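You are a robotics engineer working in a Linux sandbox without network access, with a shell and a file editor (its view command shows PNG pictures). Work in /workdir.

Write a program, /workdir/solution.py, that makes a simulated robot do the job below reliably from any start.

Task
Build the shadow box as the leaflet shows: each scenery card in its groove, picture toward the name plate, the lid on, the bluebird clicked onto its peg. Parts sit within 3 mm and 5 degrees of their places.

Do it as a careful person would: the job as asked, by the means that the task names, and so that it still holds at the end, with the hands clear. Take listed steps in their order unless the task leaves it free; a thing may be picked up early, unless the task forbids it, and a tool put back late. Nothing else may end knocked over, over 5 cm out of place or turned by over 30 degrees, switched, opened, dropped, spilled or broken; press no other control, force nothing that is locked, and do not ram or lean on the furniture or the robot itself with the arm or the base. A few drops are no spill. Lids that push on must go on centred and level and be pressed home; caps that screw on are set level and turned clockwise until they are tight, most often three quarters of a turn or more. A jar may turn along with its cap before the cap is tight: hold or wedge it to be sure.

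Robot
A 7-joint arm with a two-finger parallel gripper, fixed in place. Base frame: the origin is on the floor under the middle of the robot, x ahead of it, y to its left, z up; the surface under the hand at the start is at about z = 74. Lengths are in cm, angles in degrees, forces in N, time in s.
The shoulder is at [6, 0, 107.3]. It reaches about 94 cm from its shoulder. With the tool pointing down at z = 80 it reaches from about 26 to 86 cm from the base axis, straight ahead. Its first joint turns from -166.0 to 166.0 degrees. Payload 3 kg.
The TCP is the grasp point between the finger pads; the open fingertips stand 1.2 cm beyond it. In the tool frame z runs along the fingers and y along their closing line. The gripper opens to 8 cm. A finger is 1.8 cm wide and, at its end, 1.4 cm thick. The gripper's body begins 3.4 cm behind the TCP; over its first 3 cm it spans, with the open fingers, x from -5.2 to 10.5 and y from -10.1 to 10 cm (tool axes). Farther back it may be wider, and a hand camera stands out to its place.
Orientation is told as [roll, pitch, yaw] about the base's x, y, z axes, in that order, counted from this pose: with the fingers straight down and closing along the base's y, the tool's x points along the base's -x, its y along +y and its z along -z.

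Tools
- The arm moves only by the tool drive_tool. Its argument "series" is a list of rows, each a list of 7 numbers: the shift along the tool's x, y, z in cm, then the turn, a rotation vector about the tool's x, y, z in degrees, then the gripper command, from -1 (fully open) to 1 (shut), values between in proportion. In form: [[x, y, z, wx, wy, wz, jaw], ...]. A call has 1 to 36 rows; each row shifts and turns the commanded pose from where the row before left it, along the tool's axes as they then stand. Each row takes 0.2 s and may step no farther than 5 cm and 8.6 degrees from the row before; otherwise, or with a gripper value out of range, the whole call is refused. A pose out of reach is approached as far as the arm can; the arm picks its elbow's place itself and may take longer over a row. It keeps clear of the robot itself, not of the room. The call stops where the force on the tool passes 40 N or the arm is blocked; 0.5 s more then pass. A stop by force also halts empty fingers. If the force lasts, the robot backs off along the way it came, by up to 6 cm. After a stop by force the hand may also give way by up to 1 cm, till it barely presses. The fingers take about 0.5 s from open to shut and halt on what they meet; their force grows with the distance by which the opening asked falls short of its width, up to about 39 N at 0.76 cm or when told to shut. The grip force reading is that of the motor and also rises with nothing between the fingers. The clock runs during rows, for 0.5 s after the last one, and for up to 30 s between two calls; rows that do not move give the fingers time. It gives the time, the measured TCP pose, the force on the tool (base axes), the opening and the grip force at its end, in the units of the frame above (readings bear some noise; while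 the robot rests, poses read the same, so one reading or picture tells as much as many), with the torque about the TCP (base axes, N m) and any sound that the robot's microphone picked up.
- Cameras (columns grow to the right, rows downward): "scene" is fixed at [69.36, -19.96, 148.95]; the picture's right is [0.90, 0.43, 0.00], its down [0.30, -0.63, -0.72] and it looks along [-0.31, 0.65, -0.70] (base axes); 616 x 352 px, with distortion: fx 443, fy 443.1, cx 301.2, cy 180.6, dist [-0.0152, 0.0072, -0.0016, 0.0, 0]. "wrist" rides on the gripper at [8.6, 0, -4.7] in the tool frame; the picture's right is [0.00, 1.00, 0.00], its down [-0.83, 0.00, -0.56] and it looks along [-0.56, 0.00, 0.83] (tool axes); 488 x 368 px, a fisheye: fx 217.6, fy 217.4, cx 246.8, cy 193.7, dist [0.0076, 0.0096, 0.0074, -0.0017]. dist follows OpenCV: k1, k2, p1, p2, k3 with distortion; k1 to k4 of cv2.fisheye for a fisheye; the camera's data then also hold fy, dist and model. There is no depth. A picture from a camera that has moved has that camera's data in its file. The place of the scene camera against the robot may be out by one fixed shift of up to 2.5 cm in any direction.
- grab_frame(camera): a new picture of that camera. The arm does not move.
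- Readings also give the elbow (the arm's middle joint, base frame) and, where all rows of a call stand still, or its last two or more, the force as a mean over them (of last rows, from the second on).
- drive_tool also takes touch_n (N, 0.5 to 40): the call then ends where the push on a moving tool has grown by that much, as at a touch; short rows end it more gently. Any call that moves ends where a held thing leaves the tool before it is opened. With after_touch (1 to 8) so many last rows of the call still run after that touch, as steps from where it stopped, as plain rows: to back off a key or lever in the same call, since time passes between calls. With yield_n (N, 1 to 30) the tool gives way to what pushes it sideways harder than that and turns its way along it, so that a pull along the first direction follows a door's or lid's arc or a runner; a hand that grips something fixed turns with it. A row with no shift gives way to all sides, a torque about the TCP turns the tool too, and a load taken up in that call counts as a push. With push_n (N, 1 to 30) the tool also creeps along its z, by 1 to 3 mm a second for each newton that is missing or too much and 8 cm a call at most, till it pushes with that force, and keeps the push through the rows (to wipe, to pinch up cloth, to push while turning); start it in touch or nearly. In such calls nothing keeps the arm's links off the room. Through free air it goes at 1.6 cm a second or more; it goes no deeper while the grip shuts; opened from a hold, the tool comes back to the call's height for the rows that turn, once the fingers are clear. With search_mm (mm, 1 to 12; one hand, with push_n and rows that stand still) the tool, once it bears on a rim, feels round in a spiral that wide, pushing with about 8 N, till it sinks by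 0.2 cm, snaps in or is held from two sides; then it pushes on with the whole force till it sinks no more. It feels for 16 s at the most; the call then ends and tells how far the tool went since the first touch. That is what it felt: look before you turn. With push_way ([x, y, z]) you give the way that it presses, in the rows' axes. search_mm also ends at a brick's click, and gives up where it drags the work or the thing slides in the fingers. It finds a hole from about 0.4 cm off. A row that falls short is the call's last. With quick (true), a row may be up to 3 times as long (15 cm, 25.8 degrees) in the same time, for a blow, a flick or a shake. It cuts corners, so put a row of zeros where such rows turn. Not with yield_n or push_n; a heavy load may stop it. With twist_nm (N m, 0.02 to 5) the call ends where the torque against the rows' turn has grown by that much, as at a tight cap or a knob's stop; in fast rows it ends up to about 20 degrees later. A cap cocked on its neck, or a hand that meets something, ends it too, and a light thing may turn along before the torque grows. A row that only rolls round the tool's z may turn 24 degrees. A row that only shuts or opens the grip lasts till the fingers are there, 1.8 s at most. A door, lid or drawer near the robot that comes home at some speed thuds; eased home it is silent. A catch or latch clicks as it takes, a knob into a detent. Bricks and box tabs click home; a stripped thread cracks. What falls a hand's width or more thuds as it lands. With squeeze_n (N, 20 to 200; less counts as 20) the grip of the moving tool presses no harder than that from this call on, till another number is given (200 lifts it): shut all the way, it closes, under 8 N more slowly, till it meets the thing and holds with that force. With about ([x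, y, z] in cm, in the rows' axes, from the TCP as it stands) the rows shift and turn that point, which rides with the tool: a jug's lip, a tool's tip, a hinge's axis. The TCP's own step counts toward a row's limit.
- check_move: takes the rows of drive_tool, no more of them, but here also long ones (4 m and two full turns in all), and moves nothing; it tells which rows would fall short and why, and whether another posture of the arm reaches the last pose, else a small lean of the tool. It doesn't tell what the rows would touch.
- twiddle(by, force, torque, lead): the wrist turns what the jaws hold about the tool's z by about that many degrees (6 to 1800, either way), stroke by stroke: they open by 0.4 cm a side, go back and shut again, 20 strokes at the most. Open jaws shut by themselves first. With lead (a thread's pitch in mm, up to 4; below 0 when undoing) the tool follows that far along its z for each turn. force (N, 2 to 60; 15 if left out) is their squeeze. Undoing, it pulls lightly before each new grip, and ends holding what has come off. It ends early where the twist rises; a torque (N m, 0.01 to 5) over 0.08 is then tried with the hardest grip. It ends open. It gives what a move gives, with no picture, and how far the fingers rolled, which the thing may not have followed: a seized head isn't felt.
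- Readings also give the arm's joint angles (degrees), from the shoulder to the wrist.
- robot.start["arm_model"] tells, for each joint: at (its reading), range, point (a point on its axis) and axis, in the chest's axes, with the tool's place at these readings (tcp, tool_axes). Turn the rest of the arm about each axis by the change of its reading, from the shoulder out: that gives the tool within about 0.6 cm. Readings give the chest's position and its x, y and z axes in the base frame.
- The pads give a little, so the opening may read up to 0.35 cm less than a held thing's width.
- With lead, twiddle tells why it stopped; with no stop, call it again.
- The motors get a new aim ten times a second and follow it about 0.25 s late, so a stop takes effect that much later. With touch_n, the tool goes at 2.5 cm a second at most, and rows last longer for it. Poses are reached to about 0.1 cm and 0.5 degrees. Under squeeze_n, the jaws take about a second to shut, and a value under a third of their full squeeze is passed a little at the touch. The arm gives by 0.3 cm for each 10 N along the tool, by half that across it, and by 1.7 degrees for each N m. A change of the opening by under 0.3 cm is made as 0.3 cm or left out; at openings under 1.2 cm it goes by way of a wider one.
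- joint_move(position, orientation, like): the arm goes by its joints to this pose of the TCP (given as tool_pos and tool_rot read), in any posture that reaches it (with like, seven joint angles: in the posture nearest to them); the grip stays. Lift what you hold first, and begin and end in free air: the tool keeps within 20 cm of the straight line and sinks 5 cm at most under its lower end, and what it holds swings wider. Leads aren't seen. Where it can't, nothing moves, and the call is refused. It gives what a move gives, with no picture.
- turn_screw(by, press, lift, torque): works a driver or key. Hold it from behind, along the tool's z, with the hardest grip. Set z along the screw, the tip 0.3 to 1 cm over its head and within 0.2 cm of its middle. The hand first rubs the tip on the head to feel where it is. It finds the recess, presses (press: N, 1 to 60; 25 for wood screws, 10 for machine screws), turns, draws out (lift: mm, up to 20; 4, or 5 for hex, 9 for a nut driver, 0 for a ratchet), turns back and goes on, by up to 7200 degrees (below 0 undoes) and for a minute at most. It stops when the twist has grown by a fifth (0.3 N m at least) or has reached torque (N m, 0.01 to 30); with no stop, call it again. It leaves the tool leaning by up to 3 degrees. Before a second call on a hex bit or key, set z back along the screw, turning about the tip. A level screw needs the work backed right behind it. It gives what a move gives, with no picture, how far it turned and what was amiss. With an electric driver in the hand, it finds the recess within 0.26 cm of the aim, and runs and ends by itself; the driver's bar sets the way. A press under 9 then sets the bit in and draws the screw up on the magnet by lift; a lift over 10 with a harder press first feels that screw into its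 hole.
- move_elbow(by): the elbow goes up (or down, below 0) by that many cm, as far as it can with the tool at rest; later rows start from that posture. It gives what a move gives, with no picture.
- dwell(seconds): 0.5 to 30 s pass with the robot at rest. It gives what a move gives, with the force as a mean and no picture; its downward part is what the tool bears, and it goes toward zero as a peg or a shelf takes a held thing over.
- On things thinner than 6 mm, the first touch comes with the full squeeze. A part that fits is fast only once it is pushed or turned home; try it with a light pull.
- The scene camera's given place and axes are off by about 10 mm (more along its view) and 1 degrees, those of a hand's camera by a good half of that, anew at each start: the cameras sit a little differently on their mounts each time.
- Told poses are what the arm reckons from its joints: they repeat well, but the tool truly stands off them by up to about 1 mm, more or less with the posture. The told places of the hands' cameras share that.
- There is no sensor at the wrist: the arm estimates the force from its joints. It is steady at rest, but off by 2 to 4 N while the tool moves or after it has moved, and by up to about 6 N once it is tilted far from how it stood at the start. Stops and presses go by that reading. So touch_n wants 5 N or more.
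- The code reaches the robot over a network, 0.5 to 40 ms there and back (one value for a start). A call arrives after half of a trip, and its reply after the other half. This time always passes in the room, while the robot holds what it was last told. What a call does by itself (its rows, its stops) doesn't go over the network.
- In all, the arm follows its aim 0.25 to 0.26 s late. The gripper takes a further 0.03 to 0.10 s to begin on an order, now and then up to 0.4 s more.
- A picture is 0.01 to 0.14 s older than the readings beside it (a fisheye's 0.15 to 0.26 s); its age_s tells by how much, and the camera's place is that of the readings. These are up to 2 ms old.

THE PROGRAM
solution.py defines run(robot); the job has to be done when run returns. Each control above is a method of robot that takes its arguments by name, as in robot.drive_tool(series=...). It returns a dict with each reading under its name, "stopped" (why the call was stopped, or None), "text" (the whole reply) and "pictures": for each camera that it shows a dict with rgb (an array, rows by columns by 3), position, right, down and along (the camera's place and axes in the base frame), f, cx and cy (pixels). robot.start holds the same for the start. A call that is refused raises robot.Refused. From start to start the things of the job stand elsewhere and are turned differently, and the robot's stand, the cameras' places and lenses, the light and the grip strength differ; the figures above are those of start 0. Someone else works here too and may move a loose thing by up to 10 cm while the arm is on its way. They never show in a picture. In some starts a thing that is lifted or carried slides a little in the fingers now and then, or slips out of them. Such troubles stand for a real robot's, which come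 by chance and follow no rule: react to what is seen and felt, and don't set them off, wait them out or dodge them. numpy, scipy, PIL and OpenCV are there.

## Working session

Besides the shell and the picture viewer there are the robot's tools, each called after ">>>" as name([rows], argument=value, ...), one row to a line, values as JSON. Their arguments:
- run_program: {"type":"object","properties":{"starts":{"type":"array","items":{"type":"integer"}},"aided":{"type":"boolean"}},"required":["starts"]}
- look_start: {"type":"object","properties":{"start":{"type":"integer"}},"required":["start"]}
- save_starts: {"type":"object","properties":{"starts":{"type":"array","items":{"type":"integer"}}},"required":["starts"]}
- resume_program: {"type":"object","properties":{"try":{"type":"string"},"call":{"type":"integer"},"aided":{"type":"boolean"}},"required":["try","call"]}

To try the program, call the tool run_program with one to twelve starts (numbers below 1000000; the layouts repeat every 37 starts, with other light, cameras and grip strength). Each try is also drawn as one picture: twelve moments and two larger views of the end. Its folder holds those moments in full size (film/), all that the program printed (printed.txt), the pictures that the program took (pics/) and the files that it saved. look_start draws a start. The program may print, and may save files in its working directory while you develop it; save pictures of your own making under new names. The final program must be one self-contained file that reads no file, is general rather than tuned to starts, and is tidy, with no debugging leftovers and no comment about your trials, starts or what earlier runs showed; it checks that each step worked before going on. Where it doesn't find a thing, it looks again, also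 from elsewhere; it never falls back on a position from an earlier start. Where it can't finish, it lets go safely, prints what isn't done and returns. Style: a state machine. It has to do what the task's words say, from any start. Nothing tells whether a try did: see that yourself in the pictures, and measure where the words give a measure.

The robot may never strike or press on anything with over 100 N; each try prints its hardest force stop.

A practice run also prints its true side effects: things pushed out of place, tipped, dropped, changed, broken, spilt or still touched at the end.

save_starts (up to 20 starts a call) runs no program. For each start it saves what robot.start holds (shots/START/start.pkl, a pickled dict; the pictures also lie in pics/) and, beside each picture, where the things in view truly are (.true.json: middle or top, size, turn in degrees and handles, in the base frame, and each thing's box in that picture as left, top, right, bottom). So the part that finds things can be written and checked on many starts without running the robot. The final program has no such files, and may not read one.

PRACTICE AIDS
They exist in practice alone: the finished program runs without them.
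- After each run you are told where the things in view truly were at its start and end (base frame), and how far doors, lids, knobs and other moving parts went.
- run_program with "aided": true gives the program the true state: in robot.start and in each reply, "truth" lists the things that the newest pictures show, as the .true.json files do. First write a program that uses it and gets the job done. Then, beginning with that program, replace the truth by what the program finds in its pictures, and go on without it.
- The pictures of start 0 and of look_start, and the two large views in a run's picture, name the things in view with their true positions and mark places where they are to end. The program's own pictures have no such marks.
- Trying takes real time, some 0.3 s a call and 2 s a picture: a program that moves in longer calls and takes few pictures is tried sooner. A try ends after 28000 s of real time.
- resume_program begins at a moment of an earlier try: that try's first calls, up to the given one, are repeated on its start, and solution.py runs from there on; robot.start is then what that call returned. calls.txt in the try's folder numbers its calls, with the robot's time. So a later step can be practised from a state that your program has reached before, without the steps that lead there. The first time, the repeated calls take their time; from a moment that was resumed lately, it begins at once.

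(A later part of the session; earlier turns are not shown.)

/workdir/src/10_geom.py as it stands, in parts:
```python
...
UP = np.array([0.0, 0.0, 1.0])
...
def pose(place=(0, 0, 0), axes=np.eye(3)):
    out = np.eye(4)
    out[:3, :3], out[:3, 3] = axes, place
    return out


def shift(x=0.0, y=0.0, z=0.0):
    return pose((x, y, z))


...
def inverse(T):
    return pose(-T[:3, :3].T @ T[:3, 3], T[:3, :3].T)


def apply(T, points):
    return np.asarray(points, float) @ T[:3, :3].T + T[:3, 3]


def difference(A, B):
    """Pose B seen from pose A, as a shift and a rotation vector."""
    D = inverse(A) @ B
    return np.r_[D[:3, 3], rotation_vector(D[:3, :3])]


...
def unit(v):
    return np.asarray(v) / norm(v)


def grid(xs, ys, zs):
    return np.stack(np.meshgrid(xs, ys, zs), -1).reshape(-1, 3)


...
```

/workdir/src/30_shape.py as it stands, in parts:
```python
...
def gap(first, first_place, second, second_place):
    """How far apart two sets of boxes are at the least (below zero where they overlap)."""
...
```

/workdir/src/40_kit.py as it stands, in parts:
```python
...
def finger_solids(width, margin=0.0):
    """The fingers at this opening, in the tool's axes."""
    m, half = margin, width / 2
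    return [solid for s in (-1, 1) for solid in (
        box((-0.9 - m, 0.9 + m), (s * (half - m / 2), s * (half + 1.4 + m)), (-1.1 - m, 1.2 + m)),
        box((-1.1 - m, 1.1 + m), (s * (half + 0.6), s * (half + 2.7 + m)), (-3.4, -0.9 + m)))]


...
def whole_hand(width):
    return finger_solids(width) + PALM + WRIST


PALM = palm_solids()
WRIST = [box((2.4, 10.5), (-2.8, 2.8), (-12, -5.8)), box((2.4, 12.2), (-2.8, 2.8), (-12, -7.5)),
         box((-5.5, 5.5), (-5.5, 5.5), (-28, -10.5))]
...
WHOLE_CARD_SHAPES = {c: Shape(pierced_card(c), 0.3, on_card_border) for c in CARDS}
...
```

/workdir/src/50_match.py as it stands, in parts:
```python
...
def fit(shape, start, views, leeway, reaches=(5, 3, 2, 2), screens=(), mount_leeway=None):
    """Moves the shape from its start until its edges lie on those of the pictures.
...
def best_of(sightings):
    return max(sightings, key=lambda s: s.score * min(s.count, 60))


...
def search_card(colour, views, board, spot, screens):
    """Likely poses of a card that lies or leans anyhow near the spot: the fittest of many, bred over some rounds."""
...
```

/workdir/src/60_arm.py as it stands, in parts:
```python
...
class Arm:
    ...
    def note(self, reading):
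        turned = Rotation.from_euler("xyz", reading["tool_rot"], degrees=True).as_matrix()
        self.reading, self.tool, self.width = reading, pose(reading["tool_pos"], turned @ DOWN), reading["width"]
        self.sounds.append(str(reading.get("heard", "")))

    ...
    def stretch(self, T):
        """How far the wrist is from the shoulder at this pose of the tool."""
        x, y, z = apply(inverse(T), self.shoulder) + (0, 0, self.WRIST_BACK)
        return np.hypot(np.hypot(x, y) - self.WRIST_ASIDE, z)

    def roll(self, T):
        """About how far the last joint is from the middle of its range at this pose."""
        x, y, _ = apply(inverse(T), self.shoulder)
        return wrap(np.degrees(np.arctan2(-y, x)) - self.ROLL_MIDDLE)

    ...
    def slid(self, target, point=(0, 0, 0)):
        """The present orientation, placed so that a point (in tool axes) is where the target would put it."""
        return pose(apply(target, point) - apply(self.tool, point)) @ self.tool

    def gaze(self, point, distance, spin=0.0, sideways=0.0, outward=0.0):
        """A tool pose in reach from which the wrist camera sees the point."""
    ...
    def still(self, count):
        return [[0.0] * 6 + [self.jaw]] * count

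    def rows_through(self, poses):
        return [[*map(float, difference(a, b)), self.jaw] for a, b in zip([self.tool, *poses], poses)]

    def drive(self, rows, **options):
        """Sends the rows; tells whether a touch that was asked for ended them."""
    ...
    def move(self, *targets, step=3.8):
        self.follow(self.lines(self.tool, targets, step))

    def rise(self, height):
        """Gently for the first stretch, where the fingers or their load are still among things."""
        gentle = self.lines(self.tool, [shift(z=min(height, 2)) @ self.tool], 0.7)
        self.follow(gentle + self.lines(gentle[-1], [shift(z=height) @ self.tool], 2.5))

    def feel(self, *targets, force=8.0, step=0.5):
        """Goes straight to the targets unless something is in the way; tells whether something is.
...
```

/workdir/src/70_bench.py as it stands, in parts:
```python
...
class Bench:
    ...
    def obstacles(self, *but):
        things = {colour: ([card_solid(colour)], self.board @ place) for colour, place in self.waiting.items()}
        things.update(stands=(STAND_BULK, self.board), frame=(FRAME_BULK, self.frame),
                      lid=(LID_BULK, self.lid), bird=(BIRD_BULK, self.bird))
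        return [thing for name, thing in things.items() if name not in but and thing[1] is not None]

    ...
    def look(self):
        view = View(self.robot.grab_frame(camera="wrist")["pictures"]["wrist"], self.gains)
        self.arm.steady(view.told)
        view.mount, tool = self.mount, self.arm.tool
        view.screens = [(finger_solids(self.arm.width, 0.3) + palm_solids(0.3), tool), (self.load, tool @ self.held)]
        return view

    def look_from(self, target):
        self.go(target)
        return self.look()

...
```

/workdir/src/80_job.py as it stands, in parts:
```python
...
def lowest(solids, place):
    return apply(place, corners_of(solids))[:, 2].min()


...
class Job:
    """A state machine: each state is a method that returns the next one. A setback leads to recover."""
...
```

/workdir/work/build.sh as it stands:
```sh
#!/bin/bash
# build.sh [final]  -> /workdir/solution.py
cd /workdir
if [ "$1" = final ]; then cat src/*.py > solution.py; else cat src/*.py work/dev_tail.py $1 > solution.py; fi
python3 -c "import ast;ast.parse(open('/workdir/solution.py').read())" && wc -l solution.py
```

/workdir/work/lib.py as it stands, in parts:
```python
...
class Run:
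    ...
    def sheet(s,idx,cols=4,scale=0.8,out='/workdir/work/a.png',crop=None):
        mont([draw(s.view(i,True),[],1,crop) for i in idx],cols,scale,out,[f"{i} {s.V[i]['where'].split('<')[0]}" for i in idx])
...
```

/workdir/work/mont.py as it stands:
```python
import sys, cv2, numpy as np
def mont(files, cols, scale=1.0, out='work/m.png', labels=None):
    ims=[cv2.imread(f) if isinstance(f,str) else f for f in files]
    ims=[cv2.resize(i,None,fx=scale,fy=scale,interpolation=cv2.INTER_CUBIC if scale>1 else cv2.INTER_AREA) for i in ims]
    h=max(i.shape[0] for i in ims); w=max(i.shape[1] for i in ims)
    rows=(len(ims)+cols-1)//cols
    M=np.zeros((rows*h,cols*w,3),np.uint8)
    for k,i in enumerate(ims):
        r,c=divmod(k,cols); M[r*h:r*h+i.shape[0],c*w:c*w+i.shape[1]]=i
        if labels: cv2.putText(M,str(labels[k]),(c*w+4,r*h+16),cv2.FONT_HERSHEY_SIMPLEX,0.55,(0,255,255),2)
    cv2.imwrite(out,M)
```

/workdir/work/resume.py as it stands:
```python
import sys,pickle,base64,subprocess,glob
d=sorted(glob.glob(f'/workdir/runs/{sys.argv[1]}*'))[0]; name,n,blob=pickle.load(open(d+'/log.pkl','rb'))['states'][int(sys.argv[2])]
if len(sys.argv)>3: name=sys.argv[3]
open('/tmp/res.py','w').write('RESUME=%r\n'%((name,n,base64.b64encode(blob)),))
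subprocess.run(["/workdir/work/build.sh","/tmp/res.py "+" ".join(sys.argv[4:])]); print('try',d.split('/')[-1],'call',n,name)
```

View /workdir/work/a.png

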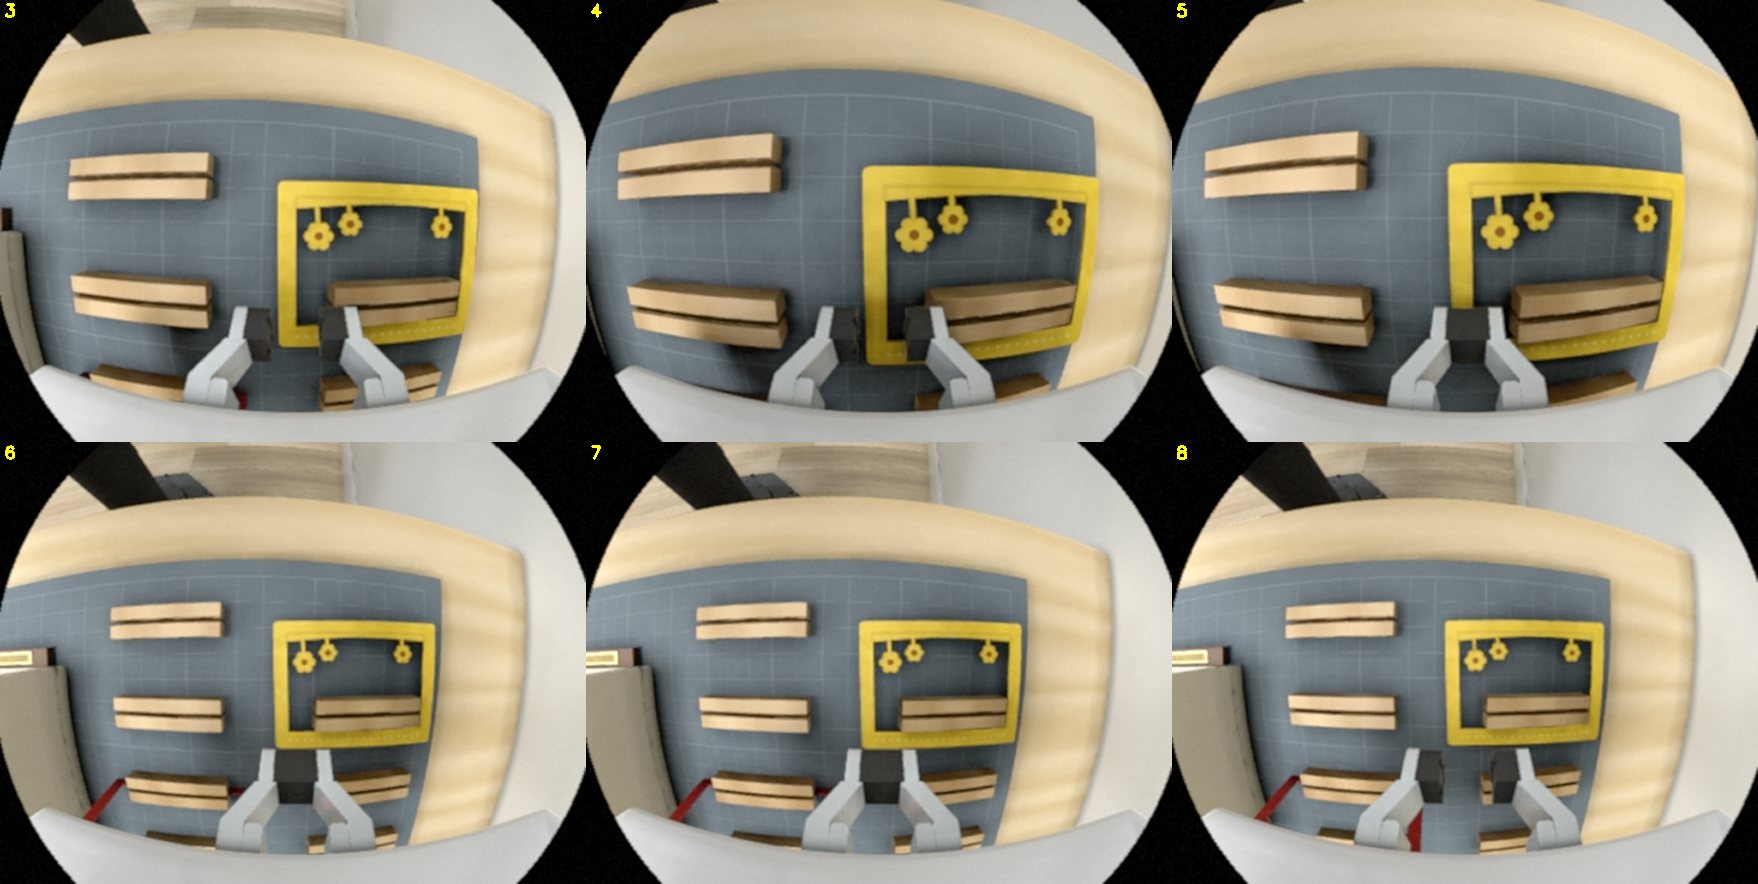

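```bash
cd /workdir && cat > work/x_pinch.py <<'E'
def _test(self):
    arm,bench=self.arm,self.bench; c='yellow'
    bench.waiting.pop(c,None); spot=np.array([0,72,75.9])
    views=[bench.look_from(arm.gaze(spot,26,*a)) for a in ((0,0,0),(0,25,10),(0,-25,10))]
    screens=bench.obstacles('stands','lid','bird')
    seen=best_of(fit(WHOLE_CARD_SHAPES[c],T,views,(1,1,1,8,8,8),(6,4,3,2,2),screens) for T in search_card(c,views,bench.board,spot,screens)[:3])
    card=seen.pose
    for LEAN in (0,-30,-45):
        up=np.sign(card[2,1]); side=-np.sign(card[2,0])
        down=-up*np.array([0,1,0])*np.cos(np.radians(LEAN))-UP*np.sin(np.radians(LEAN))
        best=None
        for spin in (0,180):
            y=np.array([1,0,0.])*(1 if spin==0 else -1)
            axes=np.c_[np.cross(y,down),y,down]
            tips=apply(pose(axes=axes),grid((-0.9,0.9) if LEAN else 0,0,1.2)); tip=tips[np.argmin(tips[:,1]*up)]
            grip=pose(np.array([side*6,-up*0.1,4.6])-tip,axes)
            tool=card@grip; print('spin',spin,arm.roll(tool),arm.stretch(tool),[round(gap(whole_hand(1.6),tool,*t),2) for t in bench.obstacles()],lowest(PALM+WRIST,tool),lowest(finger_solids(2),tool))
            if best is None or lowest(PALM+WRIST,tool)>lowest(PALM+WRIST,card@best): best=grip
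        tool=card@best; arm.jaw=1-1.6/4
        bench.look_from(shift(z=4)@tool)
        arm.move(shift(z=1.0)@tool,step=1)
        print('touch',arm.feel(arm.slid(shift(z=-0.6)@tool),force=6,step=0.15), difference(tool,arm.tool))
        arm.drive(arm.still(3)); bench.look()
        arm.jaw=1.0; arm.drive(arm.still(7),squeeze_n=20)
        held=inverse(arm.tool)@card
        arm.rise(5); v=bench.look(); 
        s=fit(WHOLE_CARD_SHAPES[c],arm.tool@held,[v],(0.5,0.5,0.5,8,8,8),(10,7,5,3,2,2))
        arm.drive(arm.still(7),squeeze_n=200); v=bench.look(); 
        s=fit(WHOLE_CARD_SHAPES[c],arm.tool@held,[v],(0.5,0.5,0.5,8,8,8),(10,7,5,3,2,2))
        arm.move(shift(z=-4.7)@arm.tool,step=1); arm.grip(1.6); arm.rise(8)
        card=fit(WHOLE_CARD_SHAPES[c],card,[bench.look()],(0.5,0.5,0.5,8,8,8),(10,7,5,3,2,2)).pose
    return None
Job.test=_test
E
python3 work/resume.py 014_start9 23 test work/x_pinch.py
```

```text
1836 solution.py
try 014_start9 call 147 test
```

>>> resume_program(try="014_start9", call=147, aided=true)

```text
start 9: the program ran to its end; ended at 312 s after 54 calls; force stops 0; side effects: none; picture: runs/020_start9/film.png
truly, at the start (base frame, cm): shadow box frame middle [28.1, 52.7, 80.7], turned -45.0 degrees; blue scenery card middle [10.9, 84.2, 79.9], turned -45.0 degrees; purple scenery card middle [12.2, 63.0, 79.9], turned -45.0 degrees; teal scenery card middle [0.9, 74.3, 79.9], turned -45.0 degrees; green scenery card middle [22.1, 72.8, 79.9], turned -45.0 degrees; brown scenery card middle [7.1, 57.9, 79.9], turned -45.0 degrees; yellow scenery card middle [5.9, 79.3, 79.9], turned -45.0 degrees; red scenery card middle [17.0, 67.8, 79.9], turned -45.0 degrees; shadow box lid middle [43.9, 38.8, 77.1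], turned -45.0 degrees; wooden bluebird middle [28.2, 28.9, 75.6], turned -73.0 degrees; shadow box project board middle [27.7, 52.3, 75.2], turned -45.0 degrees; shadow box leaflet middle [54.9, 67.7, 87.3], turned -50.0 degrees
truly, at the end (base frame, cm): shadow box frame middle [28.2, 52.7, 80.7], turned -45.0 degrees; blue scenery card middle [34.0, 58.4, 81.5], turned -45.0 degrees; purple scenery card middle [32.2, 56.7, 81.5], turned -45.0 degrees; teal scenery card middle [30.6, 55.0, 81.5], turned -45.0 degrees; green scenery card middle [28.9, 53.3, 81.5], turned -45.0 degrees; brown scenery card middle [27.1, 51.6, 81.5], turned -45.0 degrees; yellow scenery card middle [0.0, 72.2, 75.0], turned -43.0 degrees; red scenery card middle [17.2, 67.9, 79.9], turned -45.0 degrees; shadow box lid middle [43.9, 38.8, 77.1], turned -45.0 degrees; wooden bluebird middle [28.1, 28.9, 75.6], turned -72.0 degrees; shadow box project board middle [27.7, 52.3, 75.2], turned -45.0 degrees
Not done: yellow, red, lid, bird
SETBACKS [] heard []
cpu 2 s, calls 201, views 18
```

```bash
cd /workdir && cut -c1-200 runs/020_start9/trace.txt; cd work; python3 -c "
from lib import *
r=Run('020_start9'); r.sheet([i for i in (4,5,7,9,10,12,14,15,17) if i<len(r.V)],3,1.0)"
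```

```text
#148 239s <lambda> 20r  p[0.05, 71.63, 95.57] r[0.0, 0.0, 95.0] F[0.4, -0.2, -0.2] w7.98 q7 7.1  
#150 241s <lambda> 6r  p[8.62, 69.14, 93.4] r[25.2, -10.0, 92.3] F[-0.9, -1.1, 0.2] w7.98 q7 -19.9  
#152 244s <lambda> 10r  p[-7.93, 67.69, 93.39] r[-25.3, -9.5, 97.2] F[1.0, -0.4, 0.2] w7.98 q7 35.9  
  fit held v[0, 1, 2] <lambda> at [-3.41 68.34 75.92] yaw -43.33 lean 89.57 moved [-0.22  0.3  -0.13  3.68  1.22 -0.95] score 0.89 n 1173
  fit held v[0, 1, 2] <lambda> at [-3.41 68.34 75.92] yaw -43.33 lean 89.57 moved [-0.16  0.32 -0.17  5.09  0.38 -1.23] score 0.89 n 1173
  fit held v[0, 1, 2] <lambda> at [-3.4  68.34 75.9 ] yaw 136.74 lean 89.35 moved [-0.1  -0.34 -0.05 -3.    1.14  1.48] score 0.44 n 1174
spin 0 -92.67806515199607 57.93305846829726 [np.float64(-1.36), np.float64(0.35), np.float64(8.08), np.float64(29.51), np.float64(29.88)] 78.34810008251422 74.78577244474872
spin 180 87.32193484800393 57.93305846829726 [np.float64(3.63), np.float64(0.35), np.float64(8.08), np.float64(29.51), np.float64(29.88)] 78.34810008251422 74.78577244474872
#154 251s <lambda> 27r  p[4.12, 67.45, 80.23] r[-7.2, 0.5, -133.7] F[-0.3, -0.9, -0.9] w1.58 q7 -116.5  
#156 253s <lambda> 5r  p[4.23, 67.45, 77.26] r[-7.2, 0.5, -133.2] F[2.0, -0.3, 1.1] w1.58 q7 -117.1  
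#157 255s feel<<lambda> 11r {'touch_n': 6} p[4.19, 67.6, 76.41] r[-7.2, 0.5, -133.2] F[0.4, -2.5, 0.4] w1.58 q7 -116.9 stopped in row 9: the force on the tool changed by as much as was asked; the comm
#158 256s feel<<lambda> 5r {'touch_n': 6} p[4.2, 67.54, 76.4] r[-7.2, 0.5, -133.2] F[-1.3, -1.8, 0.2] w1.58 q7 -116.9 stopped in row 4: the force on the tool changed by as much as was asked; the comma
touch True [ 0.04 -0.03 -0.11 -0.08  0.05 -0.19]
#159 257s <lambda> 3r  p[4.2, 67.55, 76.41] r[-7.2, 0.5, -133.2] F[-1.2, -1.6, -0.2] w1.58 q7 -116.9  
#161 260s <lambda> 7r {'squeeze_n': 20} p[4.2, 67.55, 76.4] r[-7.2, 0.5, -133.2] F[-0.8, -1.2, -0.5] w0.0 q7 -116.9  
#162 262s rise<<lambda> 7r  p[4.25, 67.56, 81.38] r[-7.2, 0.5, -133.2] F[0.3, 0.5, -1.3] w0.0 q7 -117.9  
  fit held v[5] <lambda> at [-3.46 68.   80.71] yaw -43.43 lean 90.70 moved [ 0.24  0.19 -0.33 -1.07  0.09  2.85] score 0.16 n 293
#164 264s <lambda> 7r {'squeeze_n': 200} p[4.25, 67.56, 81.37] r[-7.2, 0.5, -133.2] F[0.3, 0.5, -1.3] w0.0 q7 -117.9  
  fit held v[6] <lambda> at [-3.44 68.02 80.75] yaw -43.46 lean 91.04 moved [ 0.25  0.15 -0.31 -1.42  0.11  2.92] score 0.16 n 293
#166 266s <lambda> 7r  p[4.21, 67.5, 76.69] r[-7.2, 0.5, -133.2] F[0.1, -2.1, -0.4] w0.0 q7 -116.7  
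#167 267s grip<<lambda> 5r  p[4.21, 67.5, 76.69] r[-7.2, 0.5, -133.2] F[0.1, -2.1, -0.4] w1.6 q7 -116.7  
#168 269s rise<<lambda> 8r  p[4.25, 67.42, 84.68] r[-7.2, 0.5, -133.2] F[-0.9, -2.2, 1.2] w1.6 q7 -118.5  
  fit held v[7] <lambda> at [-3.42 68.36 75.98] yaw -43.34 lean 90.44 moved [-0.03 -0.06  0.01 -0.87  0.01 -0.08] score 0.81 n 383
spin 0 -73.74229856101908 53.505376148428795 [np.float64(2.66), np.float64(0.39), np.float64(8.32), np.float64(29.54), np.float64(29.92)] 77.04902960606277 74.79226892383556
spin 180 106.25770143898092 53.505376148428795 [np.float64(6.62), np.float64(0.39), np.float64(8.32), np.float64(29.54), np.float64(29.92)] 76.08534529407954 74.79226892383556
#170 273s <lambda> 13r  p[4.36, 67.61, 80.6] r[-8.6, 29.3, -137.3] F[-1.0, -1.1, -0.2] w1.6 q7 -68.9  
#172 274s <lambda> 6r  p[4.37, 67.64, 77.57] r[-8.0, 29.2, -137.6] F[-0.2, -3.1, -0.8] w1.6 q7 -65.6  
#173 277s feel<<lambda> 11r {'touch_n': 6} p[4.32, 67.64, 76.64] r[-8.0, 29.2, -137.6] F[0.8, -0.1, 0.9] w1.6 q7 -64.6 stopped in row 9: the force on the tool changed by as much as was asked; the comm
#174 278s feel<<lambda> 5r {'touch_n': 6} p[4.32, 67.64, 76.64] r[-8.0, 29.2, -137.6] F[1.2, -0.1, 0.6] w1.6 q7 -64.6 stopped in row 4: the force on the tool changed by as much as was asked; the comma
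touch True [ 0.03 -0.01 -0.06 -0.37 -0.07  0.18]
#175 279s <lambda> 3r  p[4.32, 67.65, 76.64] r[-8.0, 29.2, -137.6] F[1.2, 0.1, 0.2] w1.6 q7 -64.5  
#177 281s <lambda> 7r {'squeeze_n': 20} p[4.32, 67.64, 76.65] r[-8.0, 29.2, -137.6] F[0.9, 0.1, 0.6] w0.0 q7 -64.5  
#178 283s rise<<lambda> 7r  p[4.36, 67.63, 81.63] r[-8.0, 29.2, -137.6] F[0.3, -2.8, -0.9] w0.0 q7 -70.6  
  fit held v[10] <lambda> at [-2.79 67.71 80.53] yaw -43.10 lean 90.94 moved [ 0.97  0.35 -0.07 -0.64 -0.49 20.39] score 0.40 n 178
#180 285s <lambda> 7r {'squeeze_n': 200} p[4.36, 67.63, 81.62] r[-8.0, 29.2, -137.6] F[0.4, -2.8, -0.9] w0.0 q7 -70.6  
  fit held v[11] <lambda> at [-2.79 67.71 80.4 ] yaw -43.04 lean 90.21 moved [ 0.99  0.47 -0.07  0.14 -0.41 21.46] score 0.38 n 180
#182 287s <lambda> 7r  p[4.37, 67.67, 76.94] r[-8.0, 29.2, -137.6] F[1.2, -2.0, 0.1] w0.0 q7 -64.8  
#183 289s grip<<lambda> 5r  p[4.37, 67.67, 76.94] r[-8.0, 29.2, -137.6] F[1.2, -2.1, 0.1] w1.6 q7 -64.8  
#184 291s rise<<lambda> 8r  p[4.36, 67.62, 84.97] r[-8.0, 29.2, -137.6] F[0.3, -0.9, -0.4] w1.6 q7 -74.9  
  fit held v[12] <lambda> at [-3.42 68.4  76.  ] yaw -43.22 lean 90.08 moved [-0.03 -0.01  0.03  0.35 -0.11 -0.34] score 0.78 n 283
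spin 0 -55.814421782000224 52.500456683514834 [np.float64(6.26), np.float64(-0.28), np.float64(8.94), np.float64(29.61), np.float64(29.99)] 75.81993231988889 74.8865453396069
spin 180 124.18557821799976 52.500456683514834 [np.float64(7.86), np.float64(-0.28), np.float64(8.94), np.float64(29.61), np.float64(29.99)] 73.02939022674396 74.8865453396069
#186 294s <lambda> 10r  p[4.1, 67.33, 80.61] r[-9.6, 44.6, -139.9] F[-0.6, -1.0, -0.7] w1.6 q7 -42.2  
#188 295s <lambda> 5r  p[4.02, 67.45, 77.63] r[-9.6, 44.6, -139.9] F[0.1, -1.1, 1.2] w1.6 q7 -39.1  
#189 298s feel<<lambda> 11r {'touch_n': 6} p[4.07, 67.43, 76.61] r[-9.5, 44.5, -139.8] F[-1.4, -1.4, 1.6] w1.6 q7 -38.3 stopped in row 11: the force on the tool changed by as much as was asked; the co
#190 299s feel<<lambda> 4r {'touch_n': 6} p[4.06, 67.43, 76.61] r[-9.5, 44.5, -139.8] F[-1.9, -1.4, 1.0] w1.6 q7 -38.2 stopped in row 3: the force on the tool changed by as much as was asked; the comm
touch True [-0.01 -0.    0.05  0.   -0.04 -0.16]
#191 300s <lambda> 3r  p[4.07, 67.44, 76.61] r[-9.6, 44.5, -139.9] F[-1.7, -0.9, 0.4] w1.6 q7 -38.2  
#193 303s <lambda> 7r {'squeeze_n': 20} p[4.07, 67.44, 76.61] r[-9.6, 44.5, -139.9] F[-0.8, -0.8, -1.0] w0.0 q7 -38.2  
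#194 304s rise<<lambda> 7r  p[4.08, 67.41, 81.66] r[-9.6, 44.5, -139.9] F[0.8, -0.8, -1.9] w0.0 q7 -43.6  
  fit held v[15] <lambda> at [-3.48 67.75 81.74] yaw -46.56 lean 69.72 moved [  0.32  -0.73  -0.52  20.42   1.   -13.76] score 0.19 n 242
#196 306s <lambda> 7r {'squeeze_n': 200} p[4.08, 67.42, 81.65] r[-9.6, 44.5, -139.8] F[0.9, -0.8, -1.9] w0.0 q7 -43.6  
  fit held v[16] <lambda> at [-3.7  67.6  81.14] yaw -43.94 lean 89.75 moved [ 0.33 -0.14 -0.78  0.52  0.78 11.66] score 0.32 n 199
#198 308s <lambda> 7r  p[4.07, 67.44, 76.88] r[-9.5, 44.5, -139.8] F[-0.2, -1.4, 1.7] w0.0 q7 -38.6  
#199 310s grip<<lambda> 5r  p[4.07, 67.44, 76.88] r[-9.6, 44.5, -139.8] F[-0.3, -1.5, 1.7] w1.6 q7 -38.6  
#200 312s rise<<lambda> 8r  p[4.07, 67.42, 84.91] r[-9.5, 44.5, -139.8] F[-0.6, 0.3, -1.0] w1.6 q7 -47.7  
  fit held v[17] <lambda> at [-3.56 68.44 75.09] yaw -43.76 lean 89.36 moved [-0.02  0.92 -0.06  0.74  0.5  -7.27] score 0.78 n 280
Not done: yellow, red, lid, bird
```

View /workdir/work/a.png

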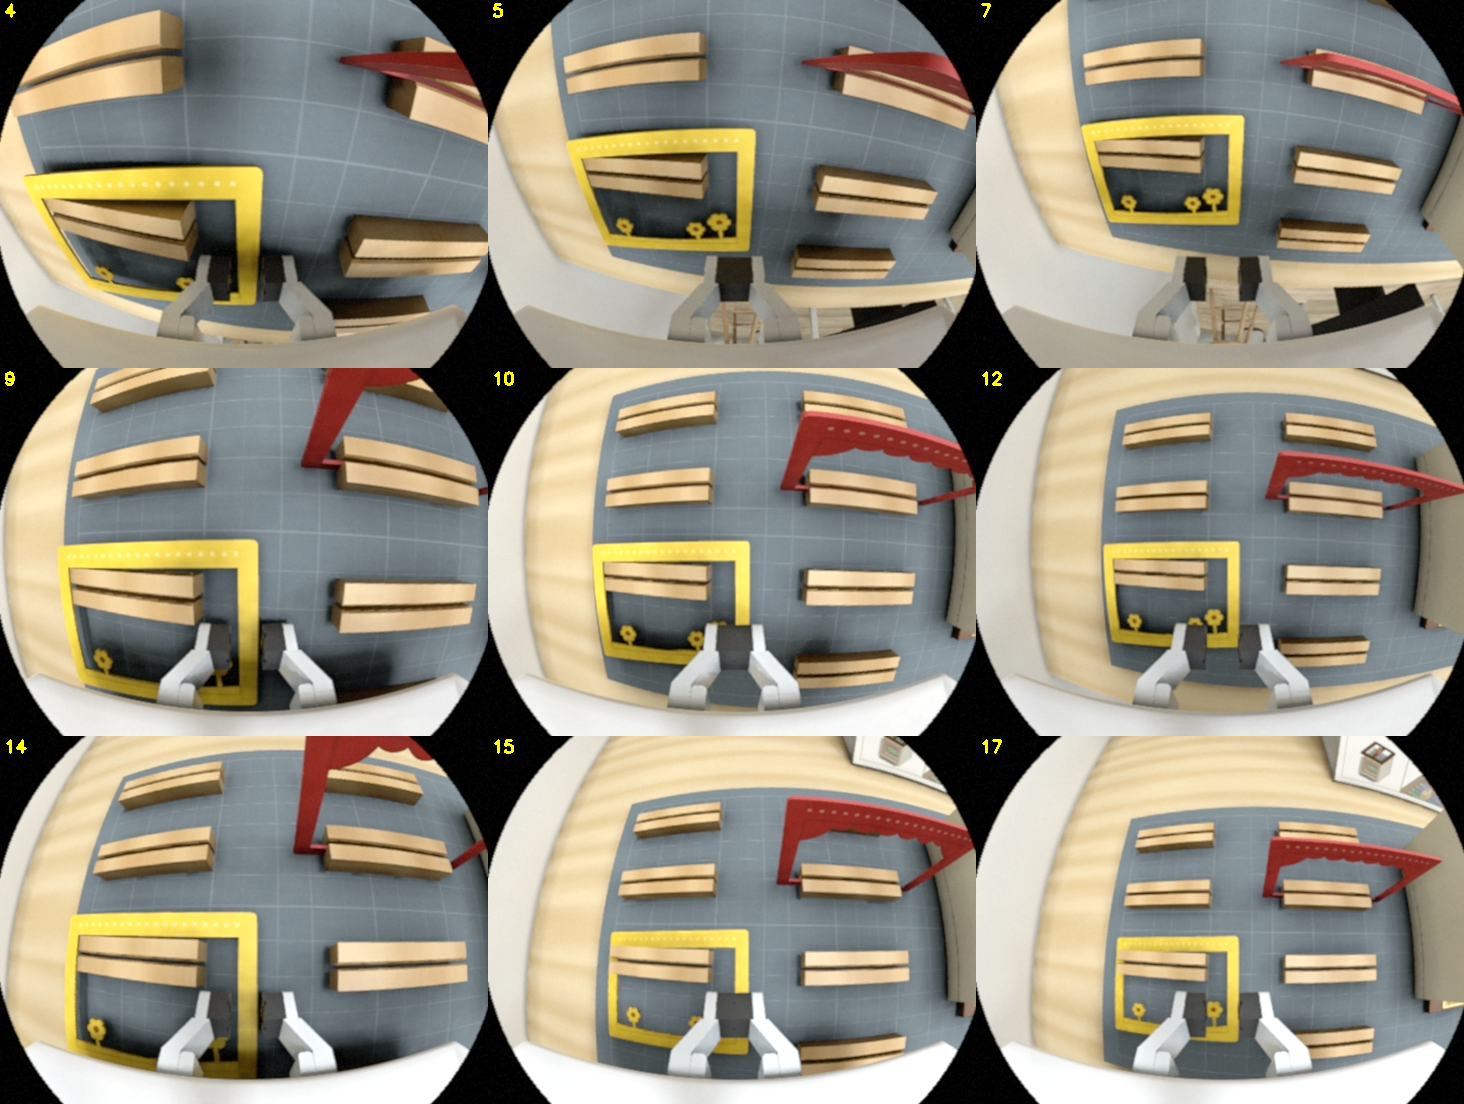

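```bash
cd /workdir && tail -4 runs/020_start9/calls.txt; cat > work/x_pinch.py <<'E'
def _test(self):
    arm,bench=self.arm,self.bench; c='yellow'; arm.note(self.robot.start); arm.jaw=0.6
    bench.waiting.pop(c,None); spot=np.array([0,72,75.9])
    views=[bench.look_from(arm.gaze(spot,26,*a)) for a in ((-45,0,0),(0,25,10),(0,-25,10))]
    screens=bench.obstacles('stands','lid','bird')
    seen=best_of(fit(WHOLE_CARD_SHAPES[c],T,views,(1,1,1,8,8,8),(6,4,3,2,2),screens) for T in search_card(c,views,bench.board,spot,screens)[:3])
    card=seen.pose
    for LEAN,extra in ((0,0),(0,0.2),(-20,0.1)):
        up=np.sign(card[2,1]); side=1
        x=unit(card[:3,0]*(1,1,0)); card=pose(card[:3,3],np.c_[x,up*UP,np.cross(x,up*UP)])
        down=-up*np.array([0,1,0])*np.cos(np.radians(LEAN))-UP*np.sin(np.radians(LEAN))
        y=np.array([-1,0,0.])
        axes=np.c_[np.cross(y,down),y,down]
        tips=apply(pose(axes=axes),grid((-0.9,0.9) if LEAN else 0,0,1.2)); tip=tips[np.argmin(tips[:,1]*up)]
        grip=pose(np.array([side*6,-up*0.1,5.2])-tip,axes)
        tool=card@grip; print(arm.roll(tool),arm.stretch(tool),[round(gap(whole_hand(1.6),tool,*t),2) for t in bench.obstacles()],lowest(PALM+WRIST,tool),lowest(finger_solids(2),tool))
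        arm.jaw=1-1.5/4
        bench.look_from(shift(z=4)@tool)
        arm.move(shift(z=1.0)@tool,step=1)
        print('touch',arm.feel(arm.slid(shift(z=-0.6)@tool),force=6,step=0.15), difference(tool,arm.tool))
        arm.drive(arm.rows_through([shift(z=-extra)@arm.tool])+arm.still(3)); bench.look()
        arm.jaw=1.0; arm.drive(arm.still(7),squeeze_n=20)
        held=inverse(arm.tool)@card
        arm.rise(5); v=bench.look(); 
        s=fit(WHOLE_CARD_SHAPES[c],arm.tool@held,[v],(0.5,0.5,0.5,8,8,8),(10,7,5,3,2,2))
        if arm.width>0.3:
            arm.drive(arm.still(7),squeeze_n=200); v=bench.look(); 
            s=fit(WHOLE_CARD_SHAPES[c],arm.tool@held,[v],(0.5,0.5,0.5,8,8,8),(10,7,5,3,2,2))
            arm.move(shift(z=-4.7)@arm.tool,step=1); arm.grip(1.6); arm.rise(8)
        card=fit(WHOLE_CARD_SHAPES[c],card,[bench.look()],(0.5,0.5,0.5,8,8,8),(10,7,5,3,2,2)).pose
    return None
Job.test=_test
E
python3 work/resume.py 014_start9 23 test work/x_pinch.py
```

```text
198 308.5 s drive_tool
199 310.2 s drive_tool
200 312.4 s drive_tool
201 312.4 s grab_frame
1835 solution.py
try 014_start9 call 147 test
```

>>> resume_program(try="020_start9", call=200, aided=true)

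```text
start 9: the program ran to its end; ended at 388 s after 54 calls; force stops 0; side effects: none; picture: runs/021_start9/film.png
truly, at the start (base frame, cm): shadow box frame middle [28.1, 52.7, 80.7], turned -45.0 degrees; blue scenery card middle [10.9, 84.2, 79.9], turned -45.0 degrees; purple scenery card middle [12.2, 63.0, 79.9], turned -45.0 degrees; teal scenery card middle [0.9, 74.3, 79.9], turned -45.0 degrees; green scenery card middle [22.1, 72.8, 79.9], turned -45.0 degrees; brown scenery card middle [7.1, 57.9, 79.9], turned -45.0 degrees; yellow scenery card middle [5.9, 79.3, 79.9], turned -45.0 degrees; red scenery card middle [17.0, 67.8, 79.9], turned -45.0 degrees; shadow box lid middle [43.9, 38.8, 77.1], turned -45.0 degrees; wooden bluebird middle [28.2, 28.9, 75.6], turned -73.0 degrees; shadow box project board middle [27.7, 52.3, 75.2], turned -45.0 degrees; shadow box leaflet middle [54.9, 67.7, 87.3], turned -50.0 degrees
truly, at the end (base frame, cm): shadow box frame middle [28.1, 52.7, 80.7], turned -45.0 degrees; blue scenery card middle [34.0, 58.4, 81.5], turned -45.0 degrees; purple scenery card middle [32.2, 56.7, 81.5], turned -45.0 degrees; teal scenery card middle [30.5, 55.0, 81.5], turned -45.0 degrees; green scenery card middle [28.9, 53.3, 81.5], turned -45.0 degrees; brown scenery card middle [27.1, 51.7, 81.5], turned -45.0 degrees; yellow scenery card middle [-0.1, 72.3, 75.0], turned -44.0 degrees; red scenery card middle [17.2, 68.0, 79.9], turned -45.0 degrees; shadow box lid middle [43.9, 38.8, 77.1], turned -45.0 degrees; wooden bluebird middle [28.1, 28.9, 75.5], turned -72.0 degrees; shadow box project board middle [27.7, 52.3, 75.2], turned -45.0 degrees
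Not done: yellow, red, lid, bird
SETBACKS [] heard []
cpu 2 s, calls 201, views 18
```

```bash
cd /workdir && cut -c1-170 runs/021_start9/trace.txt; cd work; python3 -c "
from lib import *
r=Run('021_start9'); r.sheet(range(3,len(r.V)),4,0.9)"
```

```text
#148 317s <lambda> 19r  p[0.19, 71.72, 95.56] r[-0.2, -0.3, 139.7] F[0.3, -1.4, 0.3] w1.6 q7 -34.9  
#150 319s <lambda> 9r  p[8.59, 69.0, 93.36] r[25.1, -9.7, 92.7] F[-0.6, -1.1, -0.1] w1.6 q7 -20.9  
#152 322s <lambda> 10r  p[-7.9, 67.77, 93.46] r[-25.5, -9.8, 96.8] F[2.8, -0.7, -0.3] w1.6 q7 36.1  
  fit held v[0, 1, 2] <lambda> at [-3.52 68.48 75.08] yaw -43.39 lean 90.14 moved [-0.03  0.11 -0.05 -3.31 -1.7   2.08] score 0.84 n 1163
  fit held v[0, 1, 2] <lambda> at [-3.52 68.48 75.08] yaw -43.39 lean 90.14 moved [ 0.05 -0.24 -0.01 -3.16 -0.65  1.7 ] score 0.84 n 1163
  fit held v[0, 1, 2] <lambda> at [-3.52 68.48 75.08] yaw -43.39 lean 90.14 moved [-0.09 -0.01 -0.15  0.2  -0.67 -1.26] score 0.85 n 1163
89.7267267911322 60.26707180122237 [np.float64(2.98), np.float64(0.19), np.float64(9.79), np.float64(30.12), np.float64(30.9)] 79.57948715695213 74.97948715695212
#154 326s <lambda> 13r  p[4.38, 68.15, 80.11] r[0.1, 0.3, 46.8] F[1.4, -1.3, 0.3] w1.6 q7 48.9  
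#156 328s <lambda> 5r  p[4.42, 68.15, 77.2] r[-0.1, -0.2, 46.3] F[0.5, -2.2, 0.4] w1.6 q7 49.9  
#157 330s feel<<lambda> 11r {'touch_n': 6} p[4.48, 68.13, 76.11] r[-0.1, -0.1, 46.3] F[1.6, -2.1, 1.5] w1.6 q7 49.9 stopped in row 10: the force on the tool changed by as
#158 332s feel<<lambda> 4r {'touch_n': 6} p[4.43, 68.16, 76.11] r[-0.1, -0.1, 46.3] F[1.7, -1.2, 0.6] w1.6 q7 49.9 stopped in row 3: the force on the tool changed by as m
touch True [-0.03 -0.    0.07  0.1  -0.1   0.31]
#159 333s <lambda> 4r  p[4.44, 68.17, 76.11] r[-0.1, -0.1, 46.3] F[1.9, -0.9, 0.3] w1.6 q7 50.0  
#161 335s <lambda> 7r {'squeeze_n': 20} p[4.44, 68.16, 76.11] r[-0.1, -0.1, 46.3] F[2.0, -0.9, 0.1] w0.9 q7 50.0  
#162 337s rise<<lambda> 7r  p[4.47, 68.15, 81.08] r[-0.1, -0.1, 46.3] F[0.3, -1.3, -1.0] w0.9 q7 49.7  
  fit held v[5] <lambda> at [-3.52 68.5  80.08] yaw -43.40 lean 90.25 moved [-0.03 -0.03  0.06 -0.22  0.03  0.19] score 0.86 n 280
#164 339s <lambda> 7r {'squeeze_n': 200} p[4.46, 68.15, 81.08] r[-0.1, -0.1, 46.3] F[0.3, -1.3, -1.0] w0.9 q7 49.7  
  fit held v[6] <lambda> at [-3.53 68.51 80.07] yaw -43.44 lean 90.21 moved [-0.03 -0.02  0.07 -0.19  0.07  0.21] score 0.87 n 280
#166 341s <lambda> 7r  p[4.43, 68.13, 76.41] r[-0.1, -0.1, 46.3] F[1.2, -0.3, 1.0] w0.9 q7 50.1  
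#167 343s grip<<lambda> 5r  p[4.43, 68.13, 76.41] r[-0.1, -0.1, 46.3] F[1.2, -0.5, 1.0] w1.6 q7 50.1  
#168 345s rise<<lambda> 8r  p[4.45, 68.1, 84.45] r[-0.1, -0.1, 46.3] F[1.2, -1.7, -0.9] w1.6 q7 49.6  
  fit held v[7] <lambda> at [-3.57 68.5  75.07] yaw -43.52 lean 90.06 moved [-0.05  0.01 -0.02 -0.06  0.14  0.19] score 0.74 n 369
89.9033860554581 60.26627135624046 [np.float64(3.03), np.float64(0.16), np.float64(9.83), np.float64(30.16), np.float64(30.96)] 79.57358417904821 74.9735841790482
#170 348s <lambda> 11r  p[4.37, 68.15, 80.18] r[-0.1, -0.2, 46.8] F[0.5, -1.3, 0.4] w1.6 q7 50.0  
#172 349s <lambda> 5r  p[4.35, 68.16, 77.13] r[0.3, -0.2, 46.3] F[0.6, -2.5, 1.4] w1.6 q7 50.6  
#173 352s feel<<lambda> 11r {'touch_n': 6} p[4.32, 68.14, 76.12] r[0.3, -0.2, 46.3] F[0.0, -1.6, 0.0] w1.6 q7 50.7 stopped in row 11: the force on the tool changed by as 
#174 353s feel<<lambda> 4r {'touch_n': 6} p[4.33, 68.15, 76.12] r[0.3, -0.2, 46.2] F[0.6, -1.2, -1.1] w1.6 q7 50.7 stopped in row 3: the force on the tool changed by as m
touch True [ 0.01  0.03  0.05 -0.3  -0.2   0.27]
#175 354s <lambda> 4r  p[4.32, 68.16, 76.11] r[0.2, -0.2, 46.3] F[0.3, -2.5, 2.4] w1.62 q7 50.7  
#177 356s <lambda> 7r {'squeeze_n': 20} p[4.35, 68.23, 76.11] r[0.2, -0.2, 46.3] F[0.5, -1.2, 2.3] w0.9 q7 50.7  
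#178 358s rise<<lambda> 7r  p[4.37, 68.16, 80.93] r[0.2, -0.2, 46.3] F[-0.6, -2.5, -1.1] w0.9 q7 50.4  
  fit held v[10] <lambda> at [-3.61 68.58 79.88] yaw -43.45 lean 90.22 moved [-0.11 -0.    0.11 -0.18 -0.12  0.6 ] score 0.81 n 280
#180 360s <lambda> 7r {'squeeze_n': 200} p[4.37, 68.16, 80.93] r[0.2, -0.2, 46.3] F[-0.6, -2.5, -1.1] w0.9 q7 50.4  
  fit held v[11] <lambda> at [-3.61 68.59 79.87] yaw -43.47 lean 90.20 moved [-0.11  0.01  0.11 -0.16 -0.11  0.63] score 0.82 n 280
#182 362s <lambda> 7r  p[4.34, 68.24, 76.22] r[0.2, -0.2, 46.3] F[0.6, -1.2, -0.3] w0.9 q7 50.8  
#183 364s grip<<lambda> 5r  p[4.35, 68.24, 76.22] r[0.2, -0.2, 46.3] F[1.3, -2.0, 0.1] w1.6 q7 50.8  
#184 366s rise<<lambda> 8r  p[4.4, 68.24, 84.24] r[0.2, -0.2, 46.3] F[1.7, -2.4, -1.2] w1.6 q7 50.2  
  fit held v[12] <lambda> at [-3.61 68.63 75.07] yaw -43.54 lean 90.02 moved [-0.12  0.01  0.07 -0.02  0.02  0.41] score 0.72 n 369
98.84478947872861 56.76179173105696 [np.float64(4.75), np.float64(0.02), np.float64(9.95), np.float64(30.28), np.float64(31.08)] 78.26067225266569 74.96621728309076
#186 369s <lambda> 12r  p[4.61, 68.62, 80.43] r[-0.1, -19.6, 46.7] F[-0.1, -1.5, 1.7] w1.6 q7 72.7  
#188 371s <lambda> 6r  p[4.75, 68.62, 77.38] r[0.2, -20.2, 46.5] F[0.8, -2.5, 0.3] w1.6 q7 75.0  
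#189 374s feel<<lambda> 11r {'touch_n': 6} p[4.66, 68.53, 76.31] r[0.1, -20.2, 46.5] F[0.9, -2.4, 1.9] w1.58 q7 75.6 stopped in row 10: the force on the tool changed by a
#190 375s feel<<lambda> 4r {'touch_n': 6} p[4.64, 68.54, 76.32] r[0.2, -20.2, 46.5] F[0.7, -2.6, 1.6] w1.57 q7 75.6 stopped in row 3: the force on the tool changed by as 
touch True [ 0.05 -0.04  0.07 -0.22 -0.2  -0.04]
#191 376s <lambda> 4r  p[4.63, 68.55, 76.31] r[0.2, -20.2, 46.5] F[1.1, -4.8, 3.5] w1.52 q7 75.6  
#193 378s <lambda> 7r {'squeeze_n': 20} p[4.55, 68.67, 76.32] r[0.2, -20.2, 46.5] F[0.8, -0.3, 3.1] w0.9 q7 75.6  
#194 380s rise<<lambda> 7r  p[4.6, 68.56, 81.24] r[0.2, -20.2, 46.5] F[1.6, -0.5, -0.3] w0.9 q7 73.2  
  fit held v[15] <lambda> at [-3.67 68.66 79.95] yaw -43.54 lean 90.09 moved [-0.15  0.02  0.06 -0.06 -0.01  0.24] score 0.92 n 285
#196 382s <lambda> 7r {'squeeze_n': 200} p[4.6, 68.56, 81.24] r[0.2, -20.2, 46.5] F[1.7, -0.6, -0.3] w0.9 q7 73.2  
  fit held v[16] <lambda> at [-3.68 68.66 79.96] yaw -43.55 lean 90.09 moved [-0.15  0.01  0.05 -0.06 -0.    0.19] score 0.93 n 285
#198 384s <lambda> 7r  p[4.58, 68.59, 76.58] r[0.2, -20.2, 46.5] F[1.3, -1.1, 1.4] w0.9 q7 75.6  
#199 386s grip<<lambda> 5r  p[4.66, 68.58, 76.64] r[0.2, -20.3, 46.4] F[3.6, -2.6, 2.0] w1.55 q7 75.7  
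#200 388s rise<<lambda> 8r  p[4.58, 68.6, 84.55] r[0.2, -20.2, 46.5] F[0.7, -2.2, -0.5] w1.6 q7 71.4  
  fit held v[17] <lambda> at [-3.64 68.7  74.91] yaw -43.49 lean 89.16 moved [-0.07  0.16  0.03  0.84 -0.05  1.04] score 0.67 n 369
Not done: yellow, red, lid, bird
```

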